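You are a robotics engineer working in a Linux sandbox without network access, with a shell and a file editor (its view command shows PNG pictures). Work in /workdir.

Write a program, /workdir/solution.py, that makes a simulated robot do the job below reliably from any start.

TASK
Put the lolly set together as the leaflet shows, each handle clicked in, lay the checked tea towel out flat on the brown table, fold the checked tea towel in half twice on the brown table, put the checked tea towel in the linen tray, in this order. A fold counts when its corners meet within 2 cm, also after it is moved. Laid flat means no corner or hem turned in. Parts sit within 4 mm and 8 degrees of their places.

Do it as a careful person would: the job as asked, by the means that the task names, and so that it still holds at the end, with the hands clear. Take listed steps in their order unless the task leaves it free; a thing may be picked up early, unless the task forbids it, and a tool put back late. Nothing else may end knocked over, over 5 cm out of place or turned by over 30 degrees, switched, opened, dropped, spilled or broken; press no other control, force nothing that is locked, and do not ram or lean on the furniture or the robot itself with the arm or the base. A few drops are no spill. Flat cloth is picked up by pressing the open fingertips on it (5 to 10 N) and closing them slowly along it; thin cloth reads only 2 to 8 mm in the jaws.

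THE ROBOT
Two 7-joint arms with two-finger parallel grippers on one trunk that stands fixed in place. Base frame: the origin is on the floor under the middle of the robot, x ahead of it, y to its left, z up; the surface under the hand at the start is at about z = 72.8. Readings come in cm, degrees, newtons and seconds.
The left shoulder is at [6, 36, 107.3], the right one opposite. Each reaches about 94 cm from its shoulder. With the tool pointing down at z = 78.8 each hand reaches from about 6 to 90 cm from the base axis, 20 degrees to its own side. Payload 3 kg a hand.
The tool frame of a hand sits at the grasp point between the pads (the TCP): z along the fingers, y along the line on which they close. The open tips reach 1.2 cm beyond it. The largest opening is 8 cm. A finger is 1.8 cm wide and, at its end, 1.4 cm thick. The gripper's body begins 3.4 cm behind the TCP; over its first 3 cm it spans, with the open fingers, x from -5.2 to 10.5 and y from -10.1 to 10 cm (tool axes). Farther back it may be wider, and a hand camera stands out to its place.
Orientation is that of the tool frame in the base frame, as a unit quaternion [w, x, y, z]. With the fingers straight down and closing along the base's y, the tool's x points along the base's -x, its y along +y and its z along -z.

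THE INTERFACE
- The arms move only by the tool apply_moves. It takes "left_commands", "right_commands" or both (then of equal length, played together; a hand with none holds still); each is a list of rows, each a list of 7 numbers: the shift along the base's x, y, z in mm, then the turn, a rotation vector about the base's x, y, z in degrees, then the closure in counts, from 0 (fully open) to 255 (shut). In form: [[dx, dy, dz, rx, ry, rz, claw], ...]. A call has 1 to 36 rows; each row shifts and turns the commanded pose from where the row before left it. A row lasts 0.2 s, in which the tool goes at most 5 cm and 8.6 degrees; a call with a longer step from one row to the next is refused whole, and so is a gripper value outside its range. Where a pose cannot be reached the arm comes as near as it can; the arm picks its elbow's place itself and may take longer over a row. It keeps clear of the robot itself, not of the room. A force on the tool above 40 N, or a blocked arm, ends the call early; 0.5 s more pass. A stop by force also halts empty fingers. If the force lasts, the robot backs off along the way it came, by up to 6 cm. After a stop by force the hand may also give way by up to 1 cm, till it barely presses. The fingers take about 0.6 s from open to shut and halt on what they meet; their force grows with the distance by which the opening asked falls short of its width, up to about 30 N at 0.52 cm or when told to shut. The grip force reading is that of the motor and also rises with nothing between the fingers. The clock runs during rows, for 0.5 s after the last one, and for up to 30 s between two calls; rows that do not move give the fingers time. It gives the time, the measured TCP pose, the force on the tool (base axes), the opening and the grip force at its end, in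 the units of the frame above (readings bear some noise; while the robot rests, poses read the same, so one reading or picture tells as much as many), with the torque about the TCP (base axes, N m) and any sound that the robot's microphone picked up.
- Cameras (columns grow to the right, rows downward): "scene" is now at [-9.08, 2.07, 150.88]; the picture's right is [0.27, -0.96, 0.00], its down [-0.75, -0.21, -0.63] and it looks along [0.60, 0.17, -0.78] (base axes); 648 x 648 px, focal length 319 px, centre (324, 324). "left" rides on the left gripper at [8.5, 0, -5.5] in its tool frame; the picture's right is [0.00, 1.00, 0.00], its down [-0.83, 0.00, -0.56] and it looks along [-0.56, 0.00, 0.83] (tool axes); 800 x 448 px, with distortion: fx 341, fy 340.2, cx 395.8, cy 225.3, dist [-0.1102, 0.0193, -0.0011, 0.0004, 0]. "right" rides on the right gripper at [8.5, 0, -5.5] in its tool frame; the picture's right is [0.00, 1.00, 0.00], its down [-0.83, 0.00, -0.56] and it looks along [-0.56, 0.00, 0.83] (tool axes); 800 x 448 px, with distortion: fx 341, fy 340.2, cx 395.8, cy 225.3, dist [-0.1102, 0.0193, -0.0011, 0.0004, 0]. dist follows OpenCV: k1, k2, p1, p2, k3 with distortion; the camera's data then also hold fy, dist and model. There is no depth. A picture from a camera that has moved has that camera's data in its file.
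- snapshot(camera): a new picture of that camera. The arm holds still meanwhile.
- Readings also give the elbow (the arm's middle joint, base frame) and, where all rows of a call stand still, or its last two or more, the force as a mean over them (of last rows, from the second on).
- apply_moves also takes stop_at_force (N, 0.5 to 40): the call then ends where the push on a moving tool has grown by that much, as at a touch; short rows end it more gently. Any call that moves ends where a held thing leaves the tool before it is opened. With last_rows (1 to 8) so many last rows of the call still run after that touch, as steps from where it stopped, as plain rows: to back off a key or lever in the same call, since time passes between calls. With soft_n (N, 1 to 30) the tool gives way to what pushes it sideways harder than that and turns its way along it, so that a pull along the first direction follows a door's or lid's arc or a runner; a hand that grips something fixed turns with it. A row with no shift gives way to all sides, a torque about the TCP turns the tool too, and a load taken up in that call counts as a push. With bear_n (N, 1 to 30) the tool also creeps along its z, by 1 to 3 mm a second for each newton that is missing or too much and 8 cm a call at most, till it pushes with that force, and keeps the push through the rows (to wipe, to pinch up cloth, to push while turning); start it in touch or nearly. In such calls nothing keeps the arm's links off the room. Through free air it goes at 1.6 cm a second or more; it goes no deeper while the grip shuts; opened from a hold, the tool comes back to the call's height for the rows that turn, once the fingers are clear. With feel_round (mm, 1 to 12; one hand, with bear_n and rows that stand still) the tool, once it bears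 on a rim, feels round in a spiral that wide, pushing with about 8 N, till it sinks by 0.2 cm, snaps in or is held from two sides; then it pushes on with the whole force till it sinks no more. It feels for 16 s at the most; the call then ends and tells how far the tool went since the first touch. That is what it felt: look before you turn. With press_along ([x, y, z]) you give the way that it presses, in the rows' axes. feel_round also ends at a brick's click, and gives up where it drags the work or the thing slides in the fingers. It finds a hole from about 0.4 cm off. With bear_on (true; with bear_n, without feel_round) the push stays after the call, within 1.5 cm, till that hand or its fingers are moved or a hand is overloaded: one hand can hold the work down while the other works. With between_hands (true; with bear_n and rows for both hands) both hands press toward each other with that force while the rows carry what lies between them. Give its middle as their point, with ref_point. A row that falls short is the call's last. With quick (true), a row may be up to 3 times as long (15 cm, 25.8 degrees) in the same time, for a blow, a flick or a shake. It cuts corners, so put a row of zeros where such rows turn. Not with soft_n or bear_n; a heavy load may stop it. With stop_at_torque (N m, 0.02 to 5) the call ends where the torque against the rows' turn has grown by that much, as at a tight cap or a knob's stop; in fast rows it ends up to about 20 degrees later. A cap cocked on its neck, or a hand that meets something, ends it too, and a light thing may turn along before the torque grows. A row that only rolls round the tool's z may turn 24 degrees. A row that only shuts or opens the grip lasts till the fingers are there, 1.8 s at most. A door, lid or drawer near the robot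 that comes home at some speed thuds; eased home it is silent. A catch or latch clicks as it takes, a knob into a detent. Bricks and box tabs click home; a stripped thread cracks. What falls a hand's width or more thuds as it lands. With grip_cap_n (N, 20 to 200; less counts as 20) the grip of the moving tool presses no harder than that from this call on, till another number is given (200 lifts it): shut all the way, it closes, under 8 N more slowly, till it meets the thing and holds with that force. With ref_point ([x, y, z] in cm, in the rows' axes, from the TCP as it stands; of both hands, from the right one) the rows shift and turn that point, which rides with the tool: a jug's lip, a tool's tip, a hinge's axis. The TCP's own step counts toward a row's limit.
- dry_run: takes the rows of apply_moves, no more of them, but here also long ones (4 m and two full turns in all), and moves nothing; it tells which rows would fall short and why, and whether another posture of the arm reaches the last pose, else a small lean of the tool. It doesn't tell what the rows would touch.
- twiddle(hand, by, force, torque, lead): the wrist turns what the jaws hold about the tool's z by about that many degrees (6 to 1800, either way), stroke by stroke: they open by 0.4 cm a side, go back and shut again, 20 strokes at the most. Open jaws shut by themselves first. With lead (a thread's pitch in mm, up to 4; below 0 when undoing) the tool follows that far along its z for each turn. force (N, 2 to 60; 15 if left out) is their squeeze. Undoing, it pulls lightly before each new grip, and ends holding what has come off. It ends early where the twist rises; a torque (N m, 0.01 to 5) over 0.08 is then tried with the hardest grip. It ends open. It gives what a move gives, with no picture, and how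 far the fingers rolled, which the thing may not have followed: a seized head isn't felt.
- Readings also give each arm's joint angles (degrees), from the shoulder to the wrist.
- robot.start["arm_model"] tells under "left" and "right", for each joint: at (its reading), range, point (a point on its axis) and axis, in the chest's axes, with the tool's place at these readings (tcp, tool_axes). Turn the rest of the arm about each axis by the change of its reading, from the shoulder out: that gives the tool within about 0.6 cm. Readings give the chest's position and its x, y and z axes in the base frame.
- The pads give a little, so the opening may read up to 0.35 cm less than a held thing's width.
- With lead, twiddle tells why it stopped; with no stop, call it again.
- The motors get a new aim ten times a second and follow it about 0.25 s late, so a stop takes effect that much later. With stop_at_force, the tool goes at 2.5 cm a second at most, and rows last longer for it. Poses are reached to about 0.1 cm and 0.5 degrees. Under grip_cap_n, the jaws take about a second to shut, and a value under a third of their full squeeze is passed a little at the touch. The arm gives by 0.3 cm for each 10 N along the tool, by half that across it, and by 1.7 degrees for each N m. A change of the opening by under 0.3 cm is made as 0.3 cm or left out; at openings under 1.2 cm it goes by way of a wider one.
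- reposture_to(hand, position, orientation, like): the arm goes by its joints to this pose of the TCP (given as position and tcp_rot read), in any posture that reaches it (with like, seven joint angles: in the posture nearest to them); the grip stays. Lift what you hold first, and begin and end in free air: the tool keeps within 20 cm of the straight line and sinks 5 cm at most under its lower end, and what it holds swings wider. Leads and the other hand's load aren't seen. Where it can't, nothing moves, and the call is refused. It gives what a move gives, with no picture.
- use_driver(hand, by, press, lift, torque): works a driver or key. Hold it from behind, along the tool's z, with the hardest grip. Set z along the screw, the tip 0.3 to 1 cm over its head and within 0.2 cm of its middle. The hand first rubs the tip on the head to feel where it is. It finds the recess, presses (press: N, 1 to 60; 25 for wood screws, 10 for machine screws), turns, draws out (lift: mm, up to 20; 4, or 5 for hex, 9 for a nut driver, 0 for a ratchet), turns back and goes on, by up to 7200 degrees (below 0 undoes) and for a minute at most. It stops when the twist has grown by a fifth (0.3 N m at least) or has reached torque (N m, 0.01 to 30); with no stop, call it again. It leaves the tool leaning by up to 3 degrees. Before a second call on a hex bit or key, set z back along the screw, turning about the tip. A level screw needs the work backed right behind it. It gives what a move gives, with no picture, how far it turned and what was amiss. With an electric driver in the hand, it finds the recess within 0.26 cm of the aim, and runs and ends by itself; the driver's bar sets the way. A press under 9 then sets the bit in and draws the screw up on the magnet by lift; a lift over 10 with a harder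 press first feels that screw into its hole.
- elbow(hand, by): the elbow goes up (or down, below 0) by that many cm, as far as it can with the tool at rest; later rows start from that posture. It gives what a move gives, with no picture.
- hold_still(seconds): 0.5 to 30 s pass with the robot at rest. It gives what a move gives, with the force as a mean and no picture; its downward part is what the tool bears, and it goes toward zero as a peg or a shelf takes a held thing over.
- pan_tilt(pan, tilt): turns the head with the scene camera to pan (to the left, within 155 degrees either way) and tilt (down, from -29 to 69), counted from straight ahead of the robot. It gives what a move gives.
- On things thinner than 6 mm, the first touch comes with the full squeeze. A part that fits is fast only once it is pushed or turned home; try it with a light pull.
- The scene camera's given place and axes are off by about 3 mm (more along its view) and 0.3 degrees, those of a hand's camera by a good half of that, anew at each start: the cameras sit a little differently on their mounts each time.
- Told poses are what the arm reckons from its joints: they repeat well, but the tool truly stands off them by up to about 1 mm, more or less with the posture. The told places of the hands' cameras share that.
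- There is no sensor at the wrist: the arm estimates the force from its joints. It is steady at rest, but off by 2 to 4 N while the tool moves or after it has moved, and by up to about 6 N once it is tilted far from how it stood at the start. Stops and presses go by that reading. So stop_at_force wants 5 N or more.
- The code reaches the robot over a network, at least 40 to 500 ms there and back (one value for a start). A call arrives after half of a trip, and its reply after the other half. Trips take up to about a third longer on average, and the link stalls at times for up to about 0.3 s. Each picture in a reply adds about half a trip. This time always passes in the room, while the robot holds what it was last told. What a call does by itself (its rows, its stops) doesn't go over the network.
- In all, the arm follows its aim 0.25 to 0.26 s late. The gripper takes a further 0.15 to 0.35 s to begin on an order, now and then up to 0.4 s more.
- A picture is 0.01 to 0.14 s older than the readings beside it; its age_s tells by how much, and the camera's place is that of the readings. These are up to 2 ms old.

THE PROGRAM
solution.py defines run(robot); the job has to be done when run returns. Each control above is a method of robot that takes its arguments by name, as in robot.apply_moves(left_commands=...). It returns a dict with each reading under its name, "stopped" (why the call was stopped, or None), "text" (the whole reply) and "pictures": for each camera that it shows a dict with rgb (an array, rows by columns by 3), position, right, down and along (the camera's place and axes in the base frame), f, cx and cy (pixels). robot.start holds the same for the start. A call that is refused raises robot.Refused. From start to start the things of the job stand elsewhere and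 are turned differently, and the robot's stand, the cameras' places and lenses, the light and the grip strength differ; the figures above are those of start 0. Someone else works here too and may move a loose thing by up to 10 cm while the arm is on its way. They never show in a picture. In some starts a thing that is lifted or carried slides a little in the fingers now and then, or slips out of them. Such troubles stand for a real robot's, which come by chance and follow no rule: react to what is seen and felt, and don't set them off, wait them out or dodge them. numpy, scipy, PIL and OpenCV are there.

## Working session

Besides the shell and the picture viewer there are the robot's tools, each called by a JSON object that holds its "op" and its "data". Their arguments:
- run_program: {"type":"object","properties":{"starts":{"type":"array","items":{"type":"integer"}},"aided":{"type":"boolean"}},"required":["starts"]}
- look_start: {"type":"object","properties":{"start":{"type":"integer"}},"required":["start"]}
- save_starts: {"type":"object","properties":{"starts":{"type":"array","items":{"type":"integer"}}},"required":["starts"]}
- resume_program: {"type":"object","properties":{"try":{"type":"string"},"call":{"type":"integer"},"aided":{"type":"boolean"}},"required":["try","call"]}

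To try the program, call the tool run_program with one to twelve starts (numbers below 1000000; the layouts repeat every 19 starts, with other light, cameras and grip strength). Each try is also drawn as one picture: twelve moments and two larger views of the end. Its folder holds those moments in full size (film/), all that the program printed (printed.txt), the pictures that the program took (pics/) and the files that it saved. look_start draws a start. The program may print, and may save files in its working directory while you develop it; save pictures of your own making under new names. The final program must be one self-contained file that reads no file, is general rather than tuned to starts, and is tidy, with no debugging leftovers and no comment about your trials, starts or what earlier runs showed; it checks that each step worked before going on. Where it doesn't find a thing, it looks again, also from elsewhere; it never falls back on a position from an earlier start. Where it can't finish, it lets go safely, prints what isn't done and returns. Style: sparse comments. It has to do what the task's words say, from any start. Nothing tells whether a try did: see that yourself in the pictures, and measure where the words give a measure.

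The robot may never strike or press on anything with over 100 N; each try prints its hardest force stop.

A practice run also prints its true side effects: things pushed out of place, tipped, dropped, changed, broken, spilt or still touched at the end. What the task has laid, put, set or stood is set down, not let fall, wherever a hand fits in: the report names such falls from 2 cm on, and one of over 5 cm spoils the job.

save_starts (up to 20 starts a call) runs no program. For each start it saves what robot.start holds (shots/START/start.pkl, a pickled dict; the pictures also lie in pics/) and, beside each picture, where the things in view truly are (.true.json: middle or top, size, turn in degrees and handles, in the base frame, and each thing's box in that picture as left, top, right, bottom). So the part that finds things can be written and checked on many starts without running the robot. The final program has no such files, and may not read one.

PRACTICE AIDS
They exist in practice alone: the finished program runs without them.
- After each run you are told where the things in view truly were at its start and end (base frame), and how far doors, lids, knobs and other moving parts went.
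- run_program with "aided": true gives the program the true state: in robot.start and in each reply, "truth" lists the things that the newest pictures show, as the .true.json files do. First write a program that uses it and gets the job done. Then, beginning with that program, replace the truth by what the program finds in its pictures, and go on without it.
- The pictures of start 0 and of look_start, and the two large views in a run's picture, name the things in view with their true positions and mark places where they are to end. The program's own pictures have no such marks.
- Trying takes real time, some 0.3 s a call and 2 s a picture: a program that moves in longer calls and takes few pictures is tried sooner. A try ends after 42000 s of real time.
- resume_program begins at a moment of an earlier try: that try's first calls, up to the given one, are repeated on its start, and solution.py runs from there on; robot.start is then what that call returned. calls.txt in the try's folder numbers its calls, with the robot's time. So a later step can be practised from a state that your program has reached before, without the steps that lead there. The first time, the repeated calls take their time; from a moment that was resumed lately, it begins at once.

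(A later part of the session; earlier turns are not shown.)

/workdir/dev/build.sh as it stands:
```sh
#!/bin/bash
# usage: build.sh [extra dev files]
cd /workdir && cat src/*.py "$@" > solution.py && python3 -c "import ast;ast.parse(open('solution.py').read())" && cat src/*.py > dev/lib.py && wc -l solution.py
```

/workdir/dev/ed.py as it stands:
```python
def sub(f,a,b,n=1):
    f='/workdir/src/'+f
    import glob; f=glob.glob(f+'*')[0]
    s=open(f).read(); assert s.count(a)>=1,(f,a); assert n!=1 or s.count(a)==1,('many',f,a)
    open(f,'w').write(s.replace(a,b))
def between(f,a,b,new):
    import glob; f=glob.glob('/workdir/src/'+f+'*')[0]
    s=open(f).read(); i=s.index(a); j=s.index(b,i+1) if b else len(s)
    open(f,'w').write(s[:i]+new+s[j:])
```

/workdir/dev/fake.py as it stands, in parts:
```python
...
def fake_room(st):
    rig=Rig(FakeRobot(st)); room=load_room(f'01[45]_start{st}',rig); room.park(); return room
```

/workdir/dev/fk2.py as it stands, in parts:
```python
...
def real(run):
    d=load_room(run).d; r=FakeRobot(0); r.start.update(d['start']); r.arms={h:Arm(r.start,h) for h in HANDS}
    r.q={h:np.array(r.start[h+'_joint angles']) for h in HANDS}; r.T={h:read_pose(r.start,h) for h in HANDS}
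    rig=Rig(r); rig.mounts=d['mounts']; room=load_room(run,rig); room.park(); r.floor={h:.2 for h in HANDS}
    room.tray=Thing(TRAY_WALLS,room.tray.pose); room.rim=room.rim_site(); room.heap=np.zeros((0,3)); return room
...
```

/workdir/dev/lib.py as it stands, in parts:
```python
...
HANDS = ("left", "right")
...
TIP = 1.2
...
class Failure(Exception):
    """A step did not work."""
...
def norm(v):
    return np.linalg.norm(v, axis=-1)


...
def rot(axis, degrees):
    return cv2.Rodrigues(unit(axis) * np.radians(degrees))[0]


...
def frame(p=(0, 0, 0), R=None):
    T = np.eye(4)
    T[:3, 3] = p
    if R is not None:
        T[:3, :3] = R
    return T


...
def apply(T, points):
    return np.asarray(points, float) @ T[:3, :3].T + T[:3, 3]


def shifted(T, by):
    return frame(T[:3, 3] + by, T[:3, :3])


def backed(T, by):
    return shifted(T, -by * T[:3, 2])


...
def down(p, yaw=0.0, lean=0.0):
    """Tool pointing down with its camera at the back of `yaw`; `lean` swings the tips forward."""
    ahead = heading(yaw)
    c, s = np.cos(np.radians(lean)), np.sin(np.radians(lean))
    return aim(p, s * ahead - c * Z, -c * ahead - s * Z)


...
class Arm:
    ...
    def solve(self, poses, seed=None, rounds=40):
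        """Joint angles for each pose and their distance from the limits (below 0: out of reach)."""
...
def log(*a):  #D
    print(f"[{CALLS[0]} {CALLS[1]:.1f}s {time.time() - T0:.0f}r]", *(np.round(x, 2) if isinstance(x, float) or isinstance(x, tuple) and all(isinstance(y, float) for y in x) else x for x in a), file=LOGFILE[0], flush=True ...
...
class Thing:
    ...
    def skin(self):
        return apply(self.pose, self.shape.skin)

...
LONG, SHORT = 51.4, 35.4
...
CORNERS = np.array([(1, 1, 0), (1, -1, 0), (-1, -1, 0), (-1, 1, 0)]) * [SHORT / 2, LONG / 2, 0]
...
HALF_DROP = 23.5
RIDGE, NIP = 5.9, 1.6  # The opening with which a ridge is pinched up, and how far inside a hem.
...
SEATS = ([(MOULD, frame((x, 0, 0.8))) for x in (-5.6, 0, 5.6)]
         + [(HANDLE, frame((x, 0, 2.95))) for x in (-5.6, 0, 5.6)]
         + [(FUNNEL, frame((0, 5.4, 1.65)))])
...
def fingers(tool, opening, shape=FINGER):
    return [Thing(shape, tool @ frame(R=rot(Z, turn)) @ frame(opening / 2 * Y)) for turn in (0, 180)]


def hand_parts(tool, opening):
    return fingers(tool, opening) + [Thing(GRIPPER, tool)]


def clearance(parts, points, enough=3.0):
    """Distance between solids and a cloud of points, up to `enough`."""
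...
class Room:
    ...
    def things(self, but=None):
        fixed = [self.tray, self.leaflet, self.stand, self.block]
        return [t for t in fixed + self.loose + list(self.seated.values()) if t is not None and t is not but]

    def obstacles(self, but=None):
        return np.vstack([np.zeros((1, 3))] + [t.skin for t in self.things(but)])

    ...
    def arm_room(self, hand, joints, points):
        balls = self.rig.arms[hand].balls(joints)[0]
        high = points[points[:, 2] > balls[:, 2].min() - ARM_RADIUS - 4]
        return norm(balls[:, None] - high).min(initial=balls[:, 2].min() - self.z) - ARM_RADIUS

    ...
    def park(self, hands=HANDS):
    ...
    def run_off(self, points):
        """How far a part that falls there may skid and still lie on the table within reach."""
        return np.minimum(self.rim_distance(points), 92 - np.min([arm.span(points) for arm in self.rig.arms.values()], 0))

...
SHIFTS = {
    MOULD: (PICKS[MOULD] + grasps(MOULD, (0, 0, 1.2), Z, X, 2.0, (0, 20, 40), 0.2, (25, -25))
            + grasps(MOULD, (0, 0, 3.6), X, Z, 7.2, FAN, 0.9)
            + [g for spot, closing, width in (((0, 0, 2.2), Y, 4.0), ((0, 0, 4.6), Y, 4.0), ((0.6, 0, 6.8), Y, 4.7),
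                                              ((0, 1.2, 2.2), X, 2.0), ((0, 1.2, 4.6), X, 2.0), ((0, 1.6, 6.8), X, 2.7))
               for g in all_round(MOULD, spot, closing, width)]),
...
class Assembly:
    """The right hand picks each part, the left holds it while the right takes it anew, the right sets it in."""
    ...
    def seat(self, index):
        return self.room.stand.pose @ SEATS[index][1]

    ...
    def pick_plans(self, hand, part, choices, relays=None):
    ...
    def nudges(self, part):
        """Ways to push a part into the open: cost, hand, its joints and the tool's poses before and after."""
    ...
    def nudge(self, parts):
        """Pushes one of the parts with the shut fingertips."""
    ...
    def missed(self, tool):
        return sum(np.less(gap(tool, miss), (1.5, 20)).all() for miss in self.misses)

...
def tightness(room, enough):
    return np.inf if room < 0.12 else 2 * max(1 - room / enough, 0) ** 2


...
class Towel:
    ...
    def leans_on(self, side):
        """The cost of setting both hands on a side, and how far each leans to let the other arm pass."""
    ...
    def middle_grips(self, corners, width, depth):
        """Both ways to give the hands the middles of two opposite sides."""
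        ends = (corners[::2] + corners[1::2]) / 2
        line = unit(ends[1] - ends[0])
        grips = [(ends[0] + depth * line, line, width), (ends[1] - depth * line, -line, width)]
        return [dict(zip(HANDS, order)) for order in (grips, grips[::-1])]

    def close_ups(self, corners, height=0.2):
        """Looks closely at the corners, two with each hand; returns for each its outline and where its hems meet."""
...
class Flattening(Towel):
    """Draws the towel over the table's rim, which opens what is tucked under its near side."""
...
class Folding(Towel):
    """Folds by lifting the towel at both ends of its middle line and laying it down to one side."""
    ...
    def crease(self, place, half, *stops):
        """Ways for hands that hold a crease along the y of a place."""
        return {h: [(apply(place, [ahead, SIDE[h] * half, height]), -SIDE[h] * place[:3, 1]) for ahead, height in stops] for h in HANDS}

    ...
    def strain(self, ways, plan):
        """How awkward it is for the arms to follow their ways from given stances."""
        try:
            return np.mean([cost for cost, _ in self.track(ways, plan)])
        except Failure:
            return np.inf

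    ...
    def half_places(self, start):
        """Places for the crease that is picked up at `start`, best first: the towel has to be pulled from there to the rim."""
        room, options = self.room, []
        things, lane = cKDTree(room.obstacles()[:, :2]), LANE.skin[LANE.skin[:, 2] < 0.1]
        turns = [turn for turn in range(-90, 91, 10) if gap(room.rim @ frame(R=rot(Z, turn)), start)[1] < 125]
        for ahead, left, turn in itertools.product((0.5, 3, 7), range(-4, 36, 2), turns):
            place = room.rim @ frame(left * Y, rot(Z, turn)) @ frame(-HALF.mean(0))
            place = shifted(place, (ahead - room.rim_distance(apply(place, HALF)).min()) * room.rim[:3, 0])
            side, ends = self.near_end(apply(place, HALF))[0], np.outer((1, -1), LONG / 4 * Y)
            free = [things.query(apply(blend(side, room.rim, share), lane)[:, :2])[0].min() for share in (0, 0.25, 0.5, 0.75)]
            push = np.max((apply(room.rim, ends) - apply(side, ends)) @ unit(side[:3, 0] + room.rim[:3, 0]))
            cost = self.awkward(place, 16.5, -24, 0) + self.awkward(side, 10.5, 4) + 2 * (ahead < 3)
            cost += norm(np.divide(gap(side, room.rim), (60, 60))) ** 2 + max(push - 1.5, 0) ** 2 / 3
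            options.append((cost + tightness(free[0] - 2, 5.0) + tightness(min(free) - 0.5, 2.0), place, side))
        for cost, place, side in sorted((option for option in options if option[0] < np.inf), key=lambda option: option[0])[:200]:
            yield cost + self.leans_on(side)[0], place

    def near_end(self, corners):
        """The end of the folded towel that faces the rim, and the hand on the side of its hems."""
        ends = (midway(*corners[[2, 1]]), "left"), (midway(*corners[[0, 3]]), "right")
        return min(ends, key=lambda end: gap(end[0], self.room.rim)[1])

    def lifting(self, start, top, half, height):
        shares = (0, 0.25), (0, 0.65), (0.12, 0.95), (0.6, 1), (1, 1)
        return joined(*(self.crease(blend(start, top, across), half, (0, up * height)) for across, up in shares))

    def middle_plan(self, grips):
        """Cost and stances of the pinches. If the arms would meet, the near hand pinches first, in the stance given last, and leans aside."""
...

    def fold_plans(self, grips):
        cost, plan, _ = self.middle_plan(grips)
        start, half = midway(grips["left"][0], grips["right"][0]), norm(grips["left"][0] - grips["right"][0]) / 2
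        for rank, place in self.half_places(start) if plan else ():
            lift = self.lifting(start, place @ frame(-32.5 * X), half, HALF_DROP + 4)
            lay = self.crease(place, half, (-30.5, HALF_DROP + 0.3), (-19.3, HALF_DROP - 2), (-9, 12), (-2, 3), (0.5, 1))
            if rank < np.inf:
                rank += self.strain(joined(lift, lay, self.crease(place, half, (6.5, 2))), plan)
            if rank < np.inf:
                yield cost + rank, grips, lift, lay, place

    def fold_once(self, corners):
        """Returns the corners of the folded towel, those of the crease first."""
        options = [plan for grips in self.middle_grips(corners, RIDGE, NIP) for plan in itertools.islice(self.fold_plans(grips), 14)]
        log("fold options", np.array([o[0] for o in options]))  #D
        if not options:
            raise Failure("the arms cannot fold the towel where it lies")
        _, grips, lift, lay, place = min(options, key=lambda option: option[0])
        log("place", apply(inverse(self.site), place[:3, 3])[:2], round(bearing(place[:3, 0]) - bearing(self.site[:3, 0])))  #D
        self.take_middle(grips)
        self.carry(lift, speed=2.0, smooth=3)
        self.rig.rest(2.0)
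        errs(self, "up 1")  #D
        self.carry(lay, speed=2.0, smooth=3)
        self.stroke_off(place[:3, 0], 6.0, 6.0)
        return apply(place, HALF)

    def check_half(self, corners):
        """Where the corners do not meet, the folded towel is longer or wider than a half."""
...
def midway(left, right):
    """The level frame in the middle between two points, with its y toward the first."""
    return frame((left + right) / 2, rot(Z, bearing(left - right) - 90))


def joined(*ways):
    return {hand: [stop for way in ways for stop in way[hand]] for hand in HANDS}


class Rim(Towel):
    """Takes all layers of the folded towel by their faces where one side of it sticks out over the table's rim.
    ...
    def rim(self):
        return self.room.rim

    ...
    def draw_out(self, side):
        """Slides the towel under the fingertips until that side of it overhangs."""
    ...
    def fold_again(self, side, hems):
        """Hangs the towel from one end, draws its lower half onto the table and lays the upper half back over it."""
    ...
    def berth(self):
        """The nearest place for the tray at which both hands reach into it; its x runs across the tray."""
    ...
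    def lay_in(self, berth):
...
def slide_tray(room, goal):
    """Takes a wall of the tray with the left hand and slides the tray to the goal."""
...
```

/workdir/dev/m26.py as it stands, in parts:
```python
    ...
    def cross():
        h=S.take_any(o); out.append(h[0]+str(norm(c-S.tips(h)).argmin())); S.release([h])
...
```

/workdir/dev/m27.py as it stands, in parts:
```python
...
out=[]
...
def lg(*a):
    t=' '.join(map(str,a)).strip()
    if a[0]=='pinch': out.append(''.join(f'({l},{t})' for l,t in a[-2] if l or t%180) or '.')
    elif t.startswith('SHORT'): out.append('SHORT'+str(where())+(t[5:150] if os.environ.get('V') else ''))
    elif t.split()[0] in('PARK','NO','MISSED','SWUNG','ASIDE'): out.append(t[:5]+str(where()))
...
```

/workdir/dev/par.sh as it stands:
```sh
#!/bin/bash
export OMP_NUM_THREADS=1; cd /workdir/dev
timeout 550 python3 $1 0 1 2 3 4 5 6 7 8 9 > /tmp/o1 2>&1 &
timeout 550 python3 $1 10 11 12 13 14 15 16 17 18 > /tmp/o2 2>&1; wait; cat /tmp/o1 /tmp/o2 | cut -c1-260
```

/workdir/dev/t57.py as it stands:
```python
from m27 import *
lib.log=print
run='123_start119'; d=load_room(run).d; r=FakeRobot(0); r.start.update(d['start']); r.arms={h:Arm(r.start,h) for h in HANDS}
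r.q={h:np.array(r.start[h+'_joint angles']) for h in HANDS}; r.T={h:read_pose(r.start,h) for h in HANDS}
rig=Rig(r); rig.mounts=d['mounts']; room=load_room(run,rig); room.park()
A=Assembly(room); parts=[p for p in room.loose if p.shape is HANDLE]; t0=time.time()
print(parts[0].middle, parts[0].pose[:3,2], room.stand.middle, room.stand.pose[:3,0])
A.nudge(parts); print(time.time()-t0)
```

View /workdir/dev/a.png

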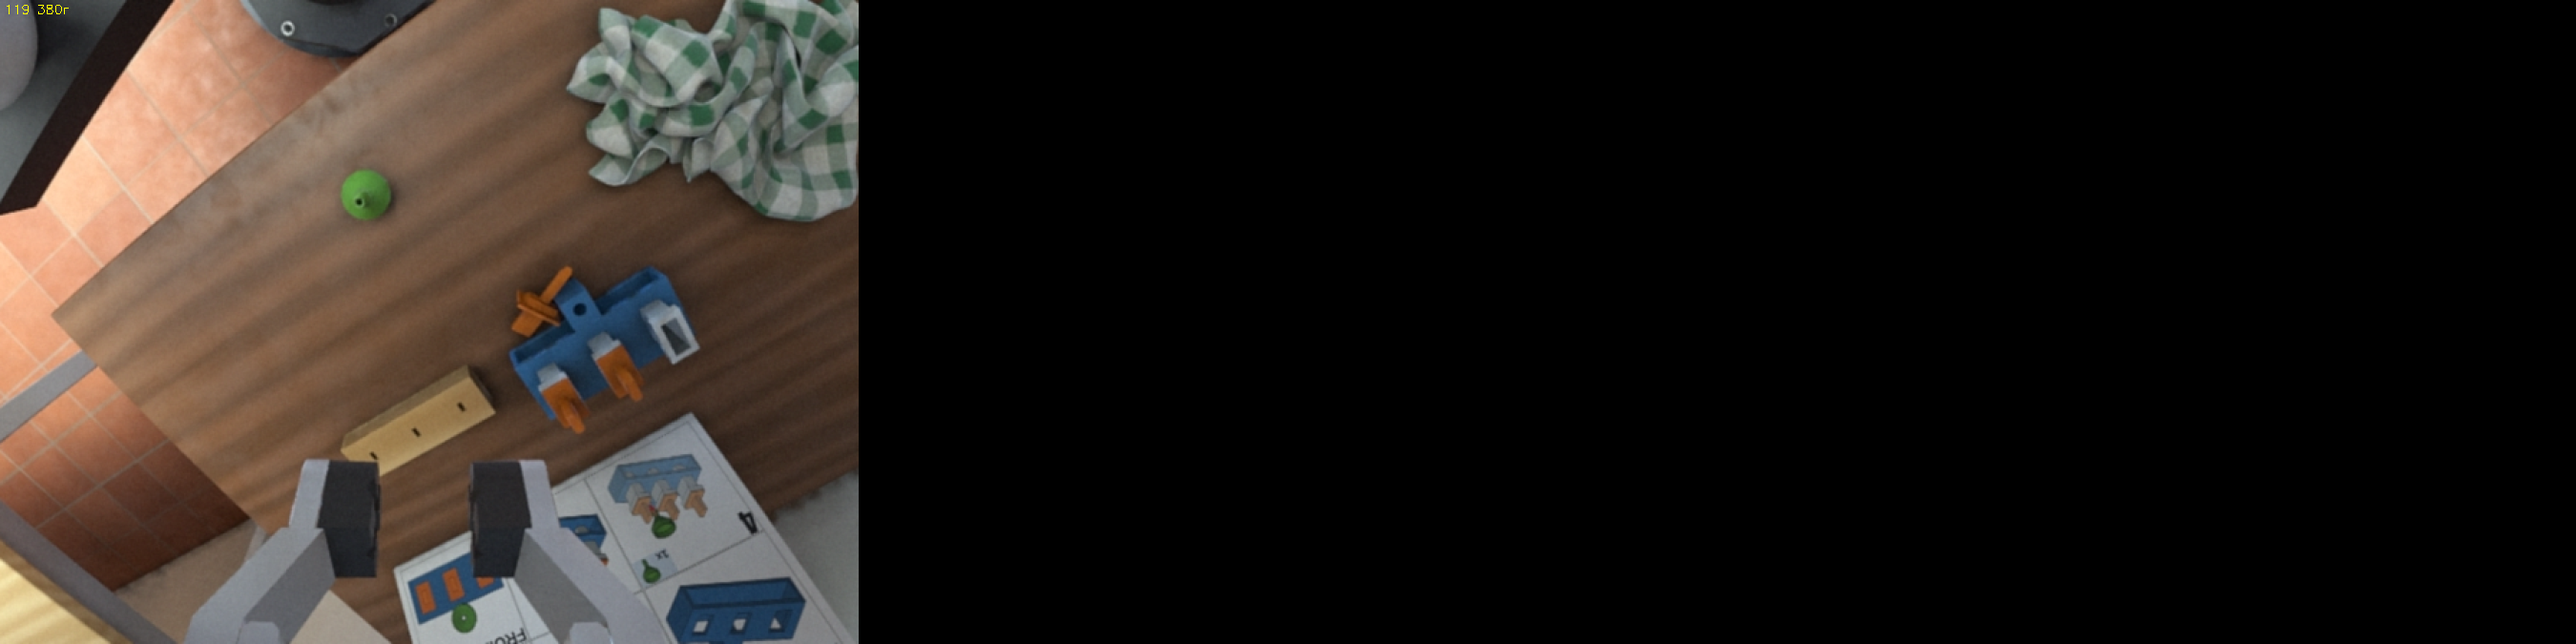

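```bash
cd /workdir/dev && cat > e.py <<'EOF'
from ed import *
between('22','    def nudges(','    def nudge(','''    def nudges(self, part):
        """Ways to push a part into the open: cost, hand, its joints and the tool's poses before and after."""
        room, others, points = self.room, self.room.things(part), self.room.obstacles(part)
        for way, aside in itertools.product(map(heading, range(0, 360, 15)), (0, 1.2, -1.2, 2.4, -2.4)):
            now, *later = (clearance(others, part.skin + length * way, 5.0) for length in (0, 1.5, 3, 5, 7))
            spot = part.middle + aside * np.cross(Z, way)
            met = part.skin[np.abs((part.skin - spot) @ np.cross(Z, way)) < 0.8]
            if len(met) == 0 or min(later) < min(now, 0.8) - 0.4 or room.run_off(part.skin + 7 * way).min() < 6:
                continue
            behind = 2.2 + np.max((spot - met) @ way)
            tools = [backed(down(spot - behind * way, yaw, lean), TIP) for yaw in range(0, 360, 30) for lean in (0, 25, -25)]
            tools = [shifted(tool, (max(room.z, part.lowest) + 0.3 - fingers(tool, 0)[0].lowest) * Z) for tool in tools]
            ends = [shifted(tool, (behind + 4) * way) for tool in tools]
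            for hand, arm in self.rig.arms.items():
                joints, slack = arm.solve(tools)
                for k in np.flatnonzero(np.minimum(slack, arm.solve(ends, joints)[1]) > 10):
                    sweep = [backed(tools[k], 4), *np.linspace(tools[k], ends[k], 6)]
                    free = min(clearance([p for tool in sweep for p in hand_parts(tool, 0)], points),
                               clearance(hand_parts(tools[k], 0), part.skin), room.arm_room(hand, joints[k], points))
                    cost = tightness(free, 1.0) + (abs(aside) - later[-1]) / 3 + 2 * self.missed(tools[k])
                    yield cost, hand, joints[k], tools[k], ends[k]

''')
EOF
python3 e.py && ./build.sh && OMP_NUM_THREADS=1 python3 t57.py && cat > t58.py <<'EOF'
from m27 import *
lib.log=lambda *a:None
for st in map(int,sys.argv[1:]):
    rng=np.random.default_rng(st); room=fake_room(st); A=Assembly(room); res=[]
    for n in range(14):
        k=rng.integers(7); shape=SEATS[k][0]; room.seated={j:Thing(SEATS[j][0],A.seat(j)) for j in range(k)}; room.loose=[]
        near=[room.stand,room.stand,room.block,room.leaflet][rng.integers(4)]
        for _ in range(3000):
            p=Thing(shape,frame(near.middle+np.append(rng.uniform(-24,24,2),0),rot(Z,rng.uniform(0,360)))@shape.rests[rng.integers(len(shape.rests))])
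            p.pose=shifted(p.pose,(room.z-p.lowest)*Z)
            if 0<clearance(room.things(),p.skin)<.5 and room.run_off(p.skin).min()>8: break
        else: continue
        room.loose=[p]
        if any(A.pick_plans(h,p,SHIFTS[shape]) for h in HANDS): res.append('.'); continue
        pl=[x[0] for x in A.nudges(p) if x[0]<np.inf]
        res.append(' %s@%s(%s):%d '%(shape.name[0],min(room.things(p),key=lambda t:clearance([t],p.skin)).shape.name,','.join('%.0f'%clearance([t],p.skin,9) for t in (room.stand,room.block,room.leaflet)),len(pl)))
    print(st,''.join(res),flush=True)
EOF
./par.sh t58.py
```

```text
3103 solution.py
  posture left 1 [  1 -46 -19 144 -10  61 -12] [0 0 0 0 0 0 0] [0. 0.]
[ 60.63 -17.04  73.86] [ 0.32 -0.91 -0.28] [ 66.4  -15.61  74.37] [0.17 0.99 0.  ]
NUDGE left 1.023798522618583 [ 60.6  -11.28  74.03] [ 56.11 -19.06  74.03] [ 0.37 -0.21 -0.91] 18
  posture left 2 [ 26  38  13 110 -52  12  53] [0 0 0 0 0 0 0] [0. 0.]
22.399881839752197
0 ... f@leaflet(9,9,0):1 ..... f@block(3,0,9):47 . h@stand(0,8,9):30 ..
1  h@leaflet(9,9,0):16 .... m@stand(0,9,9):75 ........
2 ........... h@block(4,0,9):60 ..
3 .. f@stand(0,9,9):25  h@block(3,0,9):8 ....... h@stand(0,3,9):4 ..
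4 . f@leaflet(9,7,0):18 . h@leaflet(5,6,0):3 ..........
5 ... h@stand(0,3,9):2  h@leaflet(6,7,0):13 .........
6 ...... h@block(9,0,9):27 .......
7 . m@block(1,0,9):1 .... f@leaflet(9,8,0):32 .......
8 ... f@block(4,0,7):0 ..........
9 .. h@stand(0,0,9):0 ...........
10 ..............
11 ..... f@leaflet(9,4,0):25  f@stand(0,2,9):3 ..... h@block(0,0,9):2 .
12 .......... h@block(1,0,9):1 ...
13 ...... m@leaflet(9,4,0):23 . f@stand(0,3,9):1 .....
14 .......... f@stand(0,8,9):87 .. h@stand(0,7,9):4 
15 .......... h@block(9,0,7):60 . f@block(9,0,6):169 .
16 ..... h@block(2,0,9):0 ........
17 ........ h@stand(0,4,9):16 .....
18 ..............
```

```bash
cd /workdir/dev && cat > m34.py <<'EOF'
from m27 import *
import m27
Rim.check_packet=lambda *a:None
def lg2(*a):
    if a[0]=='  round': pass
    elif a[0]=='place': out.append('p%d'%a[-1])
    elif a[0]=='fold options': out.append('%.1f'%min(a[1],default=99))
    else: lg(*a)
lib.log=lg2
for run in sys.argv[1:]:
    room=real(run.replace('_','_start')); S=Folding(room); R=Rim(room); out.clear(); t0=time.time(); rig=room.rig; r0=rig.robot.rep; home=room.tray.pose
    try:
        _,c=Flattening(room).close_ups(apply(S.site,CORNERS+(S.near+SHORT/2)*X))
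        side,hm=S.near_end(S.check_half(S.fold_once(c))); side=R.fold_again(side,hm); R.draw_out(side); b=R.berth(); room.park(); slide_tray(room,b@frame(R=rot(Z,90)))
        R.lay_in(b); room.park(); slide_tray(room,home)
    except Failure as e: out.append(str(e)+str([f.name+str(f.lineno) for f in traceback.extract_tb(e.__traceback__)][1:]))
    print(run,'rim %.0f'%room.rim[0,3],*out,'rep',rig.robot.rep-r0,round(time.time()-t0),flush=True)
EOF
export OMP_NUM_THREADS=1; (timeout 560 python3 m34.py 123_124 123_48 123_106 123_107 123_108 123_109 123_110 123_118 123_120 123_121 114_47 119_96 119_93 119_94 119_95 > /tmp/o1 2>&1 &  timeout 560 python3 m34.py 119_97 119_98 119_101 119_103 119_104 119_81 118_76 118_79 118_80 118_84 118_85 118_86 118_87 118_89 118_90 > /tmp/o2 2>&1; wait); cat /tmp/o1 /tmp/o2 | cut -c1-220
```

```text
123_124 rim 34 0.4 p-60 . rep 17 26
123_48 rim 37 0.7 p-60 (6,0) rep 21 27
123_106 rim 34 0.5 p-60 . rep 12 42
123_107 rim 43 1.2 p70 . rep 17 264
123_108 rim 39 0.9 p-60 (6,0) rep 14 39
123_109 rim 40 0.9 p60 (6,0) rep 15 25
119_97 rim 37 1.0 p-70 (6,0) rep 11 47
119_98 rim 36 0.6 p-67 (6,0) rep 14 48
119_101 rim 33 0.5 p-63 . rep 18 26
119_103 rim 36 1.3 p-70 (6,0) SHORT['fold_once'] rep 27 43
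119_104 rim 36 1.3 p-50 (6,0) rep 17 44
119_81 rim 41 4.4 p-30 . ASIDE['fold_once'] (6,0) SHORT['fold_once'] rep 15 42
118_76 rim 34 0.9 p-50 . rep 18 43
118_79 rim 42 2.1 p-61 . ASIDE['fold_once'] (6,0) rep 15 26
118_80 rim 35 0.3 p74 . rep 19 46
118_84 rim 35 1.2 p-67 (6,0) rep 25 40
118_85 rim 27 0.3 p-70 . rep 21 42
118_86 rim 36 0.6 p-60 (6,0) rep 16 24
118_87 rim 33 0.4 p-60 . rep 18 38
118_89 rim 39 1.1 p-60 (6,0) rep 16 38
```

```bash
cd /workdir/dev && cat > e.py <<'EOF'
from ed import *
sub('34','''        for cost, place, side in sorted((option for option in options if option[0] < np.inf), key=lambda option: option[0])[:200]:
            yield cost + self.leans_on(side)[0], place
''','''        return sorted(options, key=lambda option: option[0])[:200]
''')
between('34','    def fold_plans(','        log("place"','''    def fold_plan(self, corners):
        least, best = np.inf, None
        for grips in sorted(self.middle_grips(corners, RIDGE, NIP), key=lambda grips: self.middle_plan(grips)[0]):
            cost, plan, _ = self.middle_plan(grips)
            start, half = midway(grips["left"][0], grips["right"][0]), norm(grips["left"][0] - grips["right"][0]) / 2
            for rank, place, side in self.half_places(start):
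                if cost + rank + 0.1 >= least:
                    break
                lift = self.lifting(start, place @ frame(-32.5 * X), half, HALF_DROP + 4)
                lay = self.crease(place, half, (-30.5, HALF_DROP + 0.3), (-19.3, HALF_DROP - 2), (-9, 12), (-2, 3), (0.5, 1))
                rank += self.leans_on(side)[0] + self.strain(joined(lift, lay, self.crease(place, half, (6.5, 2))), plan)
                if cost + rank < least:
                    least, best = cost + rank, (grips, lift, lay, place)
        log("fold options", [least])  #D
        if best is None:
            raise Failure("the arms cannot fold the towel where it lies")
        return best

    def fold_once(self, corners):
        """Returns the corners of the folded towel, those of the crease first."""
        grips, lift, lay, place = self.fold_plan(corners)
''')
EOF
python3 e.py && ./build.sh; export OMP_NUM_THREADS=1; (timeout 400 python3 m34.py 123_107 123_110 123_118 123_120 123_121 114_47 119_96 > /tmp/o1 2>&1 &  timeout 400 python3 m34.py 119_93 119_94 119_95 118_90 123_92 > /tmp/o2 2>&1; wait); cat /tmp/o1 /tmp/o2 | cut -c1-220
```

```text
3105 solution.py
123_107 rim 43 1.2 p70 . rep 17 16
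123_110 rim 39 1.0 p74 (6,0) rep 16 15
123_118 rim 33 0.2 p74 . rep 22 14
123_120 rim 32 0.5 p-63 . rep 17 16
123_121 rim 42 1.4 p67 (6,0) rep 15 19
114_47 rim 41 3.3 p-40 . ASIDE['fold_once'] (12,0) rep 21 41
119_96 rim 42 3.7 p-36 . ASIDE['fold_once'] (6,0) rep 17 40
119_93 rim 37 0.7 p-63 (6,0) rep 17 15
119_94 rim 37 1.6 p64 (12,0) rep 21 15
119_95 rim 33 0.7 p-50 . rep 14 16
118_90 rim 41 0.9 p60 (6,0) rep 14 17
123_92 rim 47 12.0 p-19 . ASIDE['fold_once'] (17,0) rep 15 164
```

```bash
cd /workdir && sed -i 's/\[6000\]/[5500]/' src/01_dev.py && dev/build.sh && cp -r src old/src_124
```

```text
3105 solution.py
```

{"op": "run_program", "data": {"starts": [119,124,48,92,125,126,127,128,129,130,131,132], "aided": true}}

```text
start 119: the program ran to its end; ended at 1889 s after 825 calls; force stops 8, the hardest at 59 N; side effects: none; picture: runs/124_start119/film.png
truly, at the start (base frame, cm): lolly stand middle [66.2, -15.5, 74.3], turned 81.0 degrees; filling funnel middle [41.7, -22.0, 74.9], turned -92.0 degrees; lolly mould middle [53.5, -17.2, 75.8], turned -92.0 degrees; lolly mould middle [49.4, -25.9, 75.8], turned -131.0 degrees; lolly mould middle [44.0, -44.9, 75.8], turned -92.0 degrees; lolly handle middle [48.7, -29.3, 73.8], turned -168.0 degrees; lolly handle middle [72.9, -35.0, 73.8], turned 25.0 degrees; lolly handle middle [65.1, -51.9, 73.8], turned 117.0 degrees; checked tea towel middle [57.9, 7.1, 74.4], its own corners [[48.3, 5.3, 72.3], [54.4, -6.2, 72.9], [70.1, 12.8, 72.3], [57.6, 20.6, 72.4]], 25% lying open; brown table top [72.7, 1.3, 72.2], turned -101.0 degrees; tray top [75.1, 48.1, 72.8], turned -117.0 degrees; drying block middle [62.2, -35.9, 73.7], turned -101.0 degrees; lolly set leaflet middle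 [89.6, -35.8, 85.5], turned -99.0 degrees
truly, at the end (base frame, cm): lolly stand middle [36.5, -40.4, 74.3], turned 105.0 degrees; filling funnel middle [32.8, -41.4, 76.5], turned -178.0 degrees; lolly mould middle [39.4, -45.5, 76.6], turned -75.0 degrees; lolly mould middle [38.0, -40.0, 76.6], turned -75.0 degrees; lolly mould middle [36.5, -34.7, 76.6], turned -75.0 degrees; lolly handle middle [38.0, -40.0, 79.5], turned 105.0 degrees; lolly handle middle [36.5, -34.7, 79.5], turned 105.0 degrees; lolly handle middle [39.4, -45.5, 79.5], turned 104.0 degrees; checked tea towel middle [75.7, 48.6, 73.2], its own corners [[82.6, 35.4, 73.2], [82.2, 35.4, 73.1], [82.8, 35.2, 72.9], [83.0, 35.6, 73.4]], 26% lying open; brown table top [72.7, 1.3, 72.2], turned -101.0 degrees; tray top [75.1, 48.0, 72.8], turned -117.0 degrees

start 124: the program ran to its end; ended at 2237 s after 910 calls; force stops 4, the hardest at 47 N; side effects: du towel is still touched; picture: runs/124_start124/film.png
truly, at the start (base frame, cm): 
truly, at the end (base frame, cm): lolly handle middle [84.0, -23.4, 79.4], turned -8.0 degrees; checked tea towel middle [30.5, 23.1, 80.0], its own corners [[23.3, 46.6, 95.4], [28.3, 45.6, 66.5], [38.2, 3.7, 64.8], [35.1, 2.3, 95.5]], 14% lying open; brown table top [69.4, 30.0, 72.0], turned -75.0 degrees; tray top [51.7, 74.7, 72.6], turned -60.0 degrees; drying block middle [70.0, -2.6, 73.5], turned -65.0 degrees
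EXC TimeoutError()

start 48: the program ran to its end; ended at 2259 s after 894 calls; force stops 4, the hardest at 56 N; side effects: du tray is still touched; du towel is still touched; picture: runs/124_start48/film.png
truly, at the start (base frame, cm): 
truly, at the end (base frame, cm): lolly stand middle [78.3, -24.5, 76.0], turned 172.0 degrees; filling funnel middle [77.8, -28.2, 78.2], turned 18.0 degrees; lolly mould middle [78.5, -22.9, 78.3], turned -8.0 degrees; lolly mould middle [84.1, -23.7, 78.3], turned 172.0 degrees; lolly mould middle [73.0, -22.1, 78.3], turned 172.0 degrees; lolly handle middle [78.5, -22.9, 81.2], turned 172.0 degrees; lolly handle middle [84.1, -23.7, 81.2], turned -8.0 degrees; lolly handle middle [73.0, -22.1, 81.2], turned -8.0 degrees; checked tea towel middle [55.7, 64.2, 74.9], its own corners [[58.8, 78.7, 75.3], [59.3, 78.6, 75.3], [59.7, 78.9, 74.8], [59.5, 78.4, 76.2]], 26% lying open; brown table top [69.4, 30.0, 73.9], turned -75.0 degrees; tray top [55.1, 65.1, 74.5], turned -49.0 degrees; linen tray middle [55.1, 65.1, 75.6], turned -49.0 degrees
EXC TimeoutError()

start 92: the program ran to its end; ended at 2115 s after 921 calls; force stops 3, the hardest at 40 N; side effects: du towel is still touched; picture: runs/124_start92/film.png
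truly, at the start (base frame, cm): 
truly, at the end (base frame, cm): lolly stand middle [57.0, -38.7, 74.6], turned 85.0 degrees; filling funnel middle [53.1, -38.3, 76.8], turned -142.0 degrees; lolly mould middle [58.0, -44.4, 76.9], turned -95.0 degrees; lolly mould middle [58.6, -38.8, 76.9], turned 85.0 degrees; lolly mould middle [59.1, -33.2, 76.9], turned 86.0 degrees; lolly handle middle [58.6, -38.8, 79.8], turned 84.0 degrees; lolly handle middle [59.1, -33.2, 79.8], turned 86.0 degrees; lolly handle middle [58.0, -44.4, 79.8], turned 85.0 degrees; checked tea towel middle [72.0, 6.1, 72.9], its own corners [[85.7, -21.6, 73.2], [56.2, -16.9, 74.0], [58.8, 32.6, 75.0], [91.6, 29.1, 72.6]], 90% lying open; brown table top [84.7, 5.3, 72.5], turned -105.0 degrees; tray top [83.9, 45.1, 73.1], turned -94.0 degrees; drying block middle [71.5, -31.1, 74.0], turned -105.0 degrees; linen tray middle [83.9, 45.1, 74.3], turned -94.0 degrees; lolly set leaflet middle [98.2, -27.0, 85.8], turned -112.0 degrees
EXC TimeoutError()

start 125: the program ran to its end; ended at 1506 s after 648 calls; force stops 1, the hardest at 40 N; side effects: none; picture: runs/124_start125/film.png
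truly, at the start (base frame, cm): 
truly, at the end (base frame, cm): lolly stand middle [60.8, -33.1, 74.9], turned -71.0 degrees; filling funnel middle [64.4, -31.8, 77.1], turned 61.0 degrees; lolly mould middle [57.6, -28.3, 77.2], turned -71.0 degrees; lolly mould middle [59.3, -33.5, 77.2], turned 109.0 degrees; lolly mould middle [61.2, -38.8, 77.2], turned 109.0 degrees; lolly handle middle [61.2, -38.8, 80.1], turned -71.0 degrees; lolly handle middle [59.3, -33.5, 80.1], turned -71.0 degrees; lolly handle middle [57.6, -28.3, 80.1], turned 109.0 degrees; checked tea towel middle [52.0, 60.2, 73.8], its own corners [[38.8, 54.0, 73.7], [38.2, 54.4, 73.9], [38.0, 55.0, 74.4], [38.0, 54.5, 73.5]], 26% lying open; brown table top [67.2, 19.1, 72.8], turned -76.0 degrees; tray top [52.1, 59.3, 73.4], turned -102.0 degrees

start 126: the program ran to its end; ended at 1993 s after 930 calls; force stops 4, the hardest at 48 N; side effects: none; picture: runs/124_start126/film.png
truly, at the start (base frame, cm): lolly stand middle [54.6, -48.9, 75.1], turned -92.0 degrees; filling funnel middle [46.9, -25.5, 75.7], turned -81.0 degrees; lolly mould middle [54.1, -29.7, 76.6], turned -94.0 degrees; lolly mould middle [42.5, -43.4, 76.6], turned -106.0 degrees; lolly mould middle [40.8, -54.7, 76.6], turned -67.0 degrees; lolly handle middle [49.8, -66.2, 74.6], turned 57.0 degrees; lolly handle middle [68.7, -27.7, 74.6], turned 33.0 degrees; lolly handle middle [71.3, -66.3, 74.6], turned -37.0 degrees; checked tea towel middle [65.9, -8.3, 75.1], its own corners [[58.9, -14.6, 73.0], [69.7, -19.7, 76.2], [72.1, 2.3, 73.0], [63.0, -4.1, 77.8]], 24% lying open; brown table top [78.6, -14.6, 73.0], turned -102.0 degrees; tray top [74.7, 31.3, 73.6], turned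 -121.0 degrees; drying block middle [67.5, -51.6, 74.5], turned -102.0 degrees; linen tray middle [74.7, 31.3, 74.7], turned -121.0 degrees
truly, at the end (base frame, cm): lolly stand middle [50.6, -56.7, 75.1], turned -91.0 degrees; filling funnel middle [54.4, -56.8, 77.3], turned 29.0 degrees; lolly mould middle [49.1, -51.1, 77.4], turned 89.0 degrees; lolly mould middle [49.1, -56.7, 77.4], turned -91.0 degrees; lolly mould middle [48.9, -62.3, 77.4], turned -92.0 degrees; lolly handle middle [49.1, -56.7, 80.3], turned -91.0 degrees; lolly handle middle [49.1, -51.1, 80.3], turned -91.0 degrees; lolly handle middle [48.9, -62.3, 80.3], turned -92.0 degrees; checked tea towel middle [75.1, 32.1, 73.9], its own corners [[81.2, 18.3, 74.7], [81.3, 18.3, 73.6], [80.1, 18.5, 73.8], [80.7, 18.4, 73.9]], 26% lying open; brown table top [78.6, -14.6, 73.0], turned -102.0 degrees; tray top [74.5, 31.2, 73.6], turned -121.0 degrees

start 127: the program ran to its end; ended at 1423 s after 668 calls; force stops 1, the hardest at 40 N; side effects: none; picture: runs/124_start127/film.png
truly, at the start (base frame, cm): lolly stand middle [63.2, -24.7, 74.7], turned -84.0 degrees; filling funnel middle [46.2, -9.8, 75.3], turned -95.0 degrees; lolly mould middle [55.9, -9.8, 76.2], turned -90.0 degrees; lolly mould middle [51.9, -18.6, 76.2], turned -96.0 degrees; lolly mould middle [50.9, -37.4, 76.2], turned -78.0 degrees; lolly handle middle [54.1, 0.1, 74.2], turned 65.0 degrees; lolly handle middle [62.6, -42.0, 74.2], turned 114.0 degrees; lolly handle middle [68.6, -7.9, 74.2], turned 146.0 degrees; checked tea towel middle [65.1, 17.1, 74.8], its own corners [[56.9, 12.6, 72.7], [64.3, 4.2, 74.0], [75.3, 28.1, 72.7], [60.7, 28.7, 72.8]], 25% lying open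; brown table top [74.3, 15.3, 72.6], turned -84.0 degrees; tray top [60.6, 60.0, 73.2], turned -95.0 degrees; drying block middle [75.0, -23.4, 74.1], turned -84.0 degrees; linen tray middle [60.6, 60.0, 74.4], turned -95.0 degrees
truly, at the end (base frame, cm): lolly stand middle [63.1, -34.6, 74.7], turned -84.0 degrees; filling funnel middle [66.8, -34.2, 76.9], turned -173.0 degrees; lolly mould middle [60.8, -29.3, 77.0], turned -84.0 degrees; lolly mould middle [61.5, -34.8, 77.0], turned -84.0 degrees; lolly mould middle [62.1, -40.4, 77.0], turned -84.0 degrees; lolly handle middle [60.8, -29.3, 79.9], turned 97.0 degrees; lolly handle middle [62.1, -40.4, 79.9], turned -83.0 degrees; lolly handle middle [61.5, -34.8, 79.9], turned 96.0 degrees; checked tea towel middle [60.7, 60.7, 73.6], its own corners [[47.5, 53.5, 74.3], [47.4, 53.9, 73.3], [48.0, 52.8, 73.6], [47.8, 53.4, 73.8]], 26% lying open; brown table top [74.3, 15.3, 72.6], turned -84.0 degrees; tray top [60.7, 59.9, 73.2], turned -96.0 degrees

start 128: the program ran to its end; ended at 1498 s after 704 calls; force stops 1, the hardest at 40 N; side effects: none; picture: runs/124_start128/film.png
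truly, at the start (base frame, cm): lolly stand middle [58.5, -27.6, 74.8], turned -8.0 degrees; filling funnel middle [40.2, -34.3, 75.4], turned -103.0 degrees; lolly mould middle [39.8, -43.5, 76.3], turned -91.0 degrees; lolly mould middle [40.8, -50.5, 76.3], turned -103.0 degrees; lolly mould middle [39.1, -59.0, 76.3], turned -77.0 degrees; lolly handle middle [49.8, -37.2, 74.3], turned 17.0 degrees; lolly handle middle [48.4, -57.4, 74.3], turned 69.0 degrees; lolly handle middle [63.2, -71.5, 74.3], turned -68.0 degrees; checked tea towel middle [69.2, -8.4, 74.9], its own corners [[61.9, -11.6, 72.8], [72.9, -20.6, 74.1], [77.8, 1.1, 72.9], [65.4, -0.4, 77.4]], 22% lying open; brown table top [75.1, -16.3, 72.7], turned -101.0 degrees; tray top [73.9, 26.3, 73.3], turned -111.0 degrees; linen tray middle [73.9, 26.3, 74.5], turned -111.0 degrees; drying block middle [64.2, -53.3, 74.2], turned -101.0 degrees
truly, at the end (base frame, cm): lolly stand middle [46.8, -57.2, 74.8], turned -7.0 degrees; filling funnel middle [47.3, -53.5, 77.0], turned 36.0 degrees; lolly mould middle [52.2, -59.5, 77.1], turned -7.0 degrees; lolly mould middle [46.6, -58.8, 77.1], turned -7.0 degrees; lolly mould middle [41.0, -58.1, 77.1], turned -7.0 degrees; lolly handle middle [52.2, -59.5, 80.0], turned -8.0 degrees; lolly handle middle [41.0, -58.1, 80.0], turned -7.0 degrees; lolly handle middle [46.6, -58.8, 80.0], turned -7.0 degrees; checked tea towel middle [74.4, 27.1, 73.7], its own corners [[82.8, 14.5, 73.6], [83.1, 14.9, 73.7], [82.3, 14.8, 73.7], [82.0, 14.6, 73.6]], 26% lying open; brown table top [75.1, -16.3, 72.7], turned -101.0 degrees; tray top [73.9, 26.2, 73.3], turned -111.0 degrees

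start 129: the program ran to its end; ended at 1684 s after 760 calls; force stops 1, the hardest at 40 N; side effects: none; picture: runs/124_start129/film.png
truly, at the start (base frame, cm): lolly stand middle [44.9, -32.7, 75.7], turned -114.0 degrees; filling funnel middle [36.2, -13.8, 76.3], turned -112.0 degrees; lolly mould middle [34.8, -28.3, 77.2], turned -105.0 degrees; lolly mould middle [38.3, -47.5, 77.2], turned -118.0 degrees; lolly mould middle [30.1, -32.2, 77.2], turned -111.0 degrees; lolly handle middle [51.0, -18.3, 75.2], turned 177.0 degrees; lolly handle middle [64.5, -26.2, 75.2], turned 101.0 degrees; lolly handle middle [53.8, -56.0, 75.2], turned -44.0 degrees; checked tea towel middle [62.6, 3.8, 75.7], its own corners [[55.2, -3.2, 73.7], [66.7, -9.8, 76.8], [70.1, 15.1, 73.7], [55.5, 19.3, 73.7]], 29% lying open; brown table top [68.3, -4.1, 73.6], turned -103.0 degrees; tray top [63.0, 37.1, 74.2], turned -88.0 degrees; drying block middle [56.1, -40.8, 75.1], turned -103.0 degrees; lolly set leaflet middle [79.7, -41.9, 86.9], turned -104.0 degrees
truly, at the end (base frame, cm): lolly stand middle [36.8, -48.8, 75.7], turned -114.0 degrees; filling funnel middle [40.3, -50.4, 77.9], turned 92.0 degrees; lolly mould middle [35.4, -48.1, 78.0], turned 66.0 degrees; lolly mould middle [37.7, -43.0, 78.0], turned 67.0 degrees; lolly mould middle [33.2, -53.2, 78.0], turned -114.0 degrees; lolly handle middle [33.2, -53.2, 80.9], turned -114.0 degrees; lolly handle middle [35.4, -48.1, 80.9], turned 66.0 degrees; lolly handle middle [37.7, -43.0, 80.9], turned 66.0 degrees; checked tea towel middle [62.5, 36.4, 74.6], its own corners [[49.7, 43.9, 74.3], [49.9, 44.6, 74.9], [50.5, 44.8, 74.7], [50.4, 45.1, 74.3]], 26% lying open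; brown table top [68.3, -4.1, 73.6], turned -103.0 degrees; tray top [62.9, 37.2, 74.2], turned -88.0 degrees

start 130: the program ran to its end; ended at 2373 s after 1021 calls; force stops 0; side effects: du towel is still touched; picture: runs/124_start130/film.png
truly, at the start (base frame, cm): 
truly, at the end (base frame, cm): lolly stand middle [53.1, -38.4, 74.7], turned 82.0 degrees; filling funnel middle [49.3, -37.9, 76.9], turned -27.0 degrees; lolly mould middle [55.4, -33.1, 77.0], turned -98.0 degrees; lolly mould middle [54.7, -38.6, 77.0], turned 82.0 degrees; lolly mould middle [53.9, -44.1, 77.0], turned -98.0 degrees; lolly handle middle [54.7, -38.6, 79.9], turned 82.0 degrees; lolly handle middle [55.4, -33.1, 79.9], turned -98.0 degrees; lolly handle middle [53.9, -44.1, 79.9], turned 82.0 degrees; checked tea towel middle [72.9, 21.3, 78.2], its own corners [[74.2, 18.5, 72.7], [76.6, 34.2, 91.7], [76.9, 35.2, 91.2], [73.2, 20.0, 72.7]], 23% lying open; brown table top [84.7, 5.3, 72.6], turned -105.0 degrees; tray top [83.9, 46.2, 73.2], turned -93.0 degrees; linen tray middle [83.9, 46.2, 74.4], turned -93.0 degrees; drying block middle [69.6, -28.0, 74.1], turned -127.0 degrees; lolly set leaflet middle [98.2, -27.1, 85.9], turned -112.0 degrees
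EXC TimeoutError()

start 131: the program ran to its end; ended at 2449 s after 1118 calls; force stops 4, the hardest at 50 N; side effects: du towel is still touched; picture: runs/124_start131/film.png
truly, at the start (base frame, cm): 
truly, at the end (base frame, cm): lolly stand middle [63.9, -28.6, 75.5], turned -83.0 degrees; filling funnel middle [67.7, -28.1, 77.7], turned 50.0 degrees; lolly mould middle [63.1, -34.3, 77.8], turned -83.0 degrees; lolly mould middle [61.7, -23.2, 77.8], turned -83.0 degrees; lolly mould middle [62.3, -28.8, 77.8], turned 97.0 degrees; lolly handle middle [63.1, -34.3, 80.7], turned 97.0 degrees; lolly handle middle [61.7, -23.2, 80.7], turned -83.0 degrees; lolly handle middle [62.3, -28.8, 80.7], turned 97.0 degrees; checked tea towel middle [63.9, 18.0, 96.4], its own corners [[65.5, -5.9, 113.1], [66.2, -6.8, 81.1], [56.9, 43.1, 81.3], [59.1, 40.8, 114.1]], 20% lying open; brown table top [71.2, 21.7, 73.4], turned -81.0 degrees; tray top [54.0, 60.1, 74.0], turned -69.0 degrees; drying block middle [73.8, -16.9, 74.9], turned -81.0 degrees; lolly set leaflet middle [94.2, -10.0, 86.6], turned -92.0 degrees; linen tray middle [54.0, 60.1, 75.1], turned -69.0 degrees
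EXC TimeoutError()

start 132: the program ran to its end; ended at 2354 s after 969 calls; force stops 5, the hardest at 40 N; side effects: du towel is still touched; picture: runs/124_start132/film.png
truly, at the start (base frame, cm): 
truly, at the end (base frame, cm): lolly stand middle [41.4, -57.3, 75.5], turned -11.0 degrees; filling funnel middle [42.1, -53.6, 77.7], turned 31.0 degrees; lolly mould middle [35.7, -57.8, 77.8], turned 169.0 degrees; lolly mould middle [46.6, -60.0, 77.8], turned -12.0 degrees; lolly mould middle [41.1, -58.9, 77.8], turned -11.0 degrees; lolly handle middle [46.6, -60.0, 80.7], turned -12.0 degrees; lolly handle middle [41.1, -58.9, 80.7], turned -11.0 degrees; lolly handle middle [35.7, -57.8, 80.7], turned -11.0 degrees; checked tea towel middle [50.9, -18.2, 73.9], its own corners [[63.5, -45.7, 74.5], [37.4, -40.6, 73.5], [40.7, 8.3, 74.5], [67.8, 2.9, 74.1]], 74% lying open; brown table top [71.2, -17.7, 73.4], turned -101.0 degrees; linen tray middle [73.2, 2.1, 75.1], turned -165.0 degrees; drying block middle [60.4, -54.8, 74.9], turned -101.0 degrees; lolly set leaflet middle [86.4, -53.3, 86.7], turned -99.0 degrees
EXC TimeoutError()
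```

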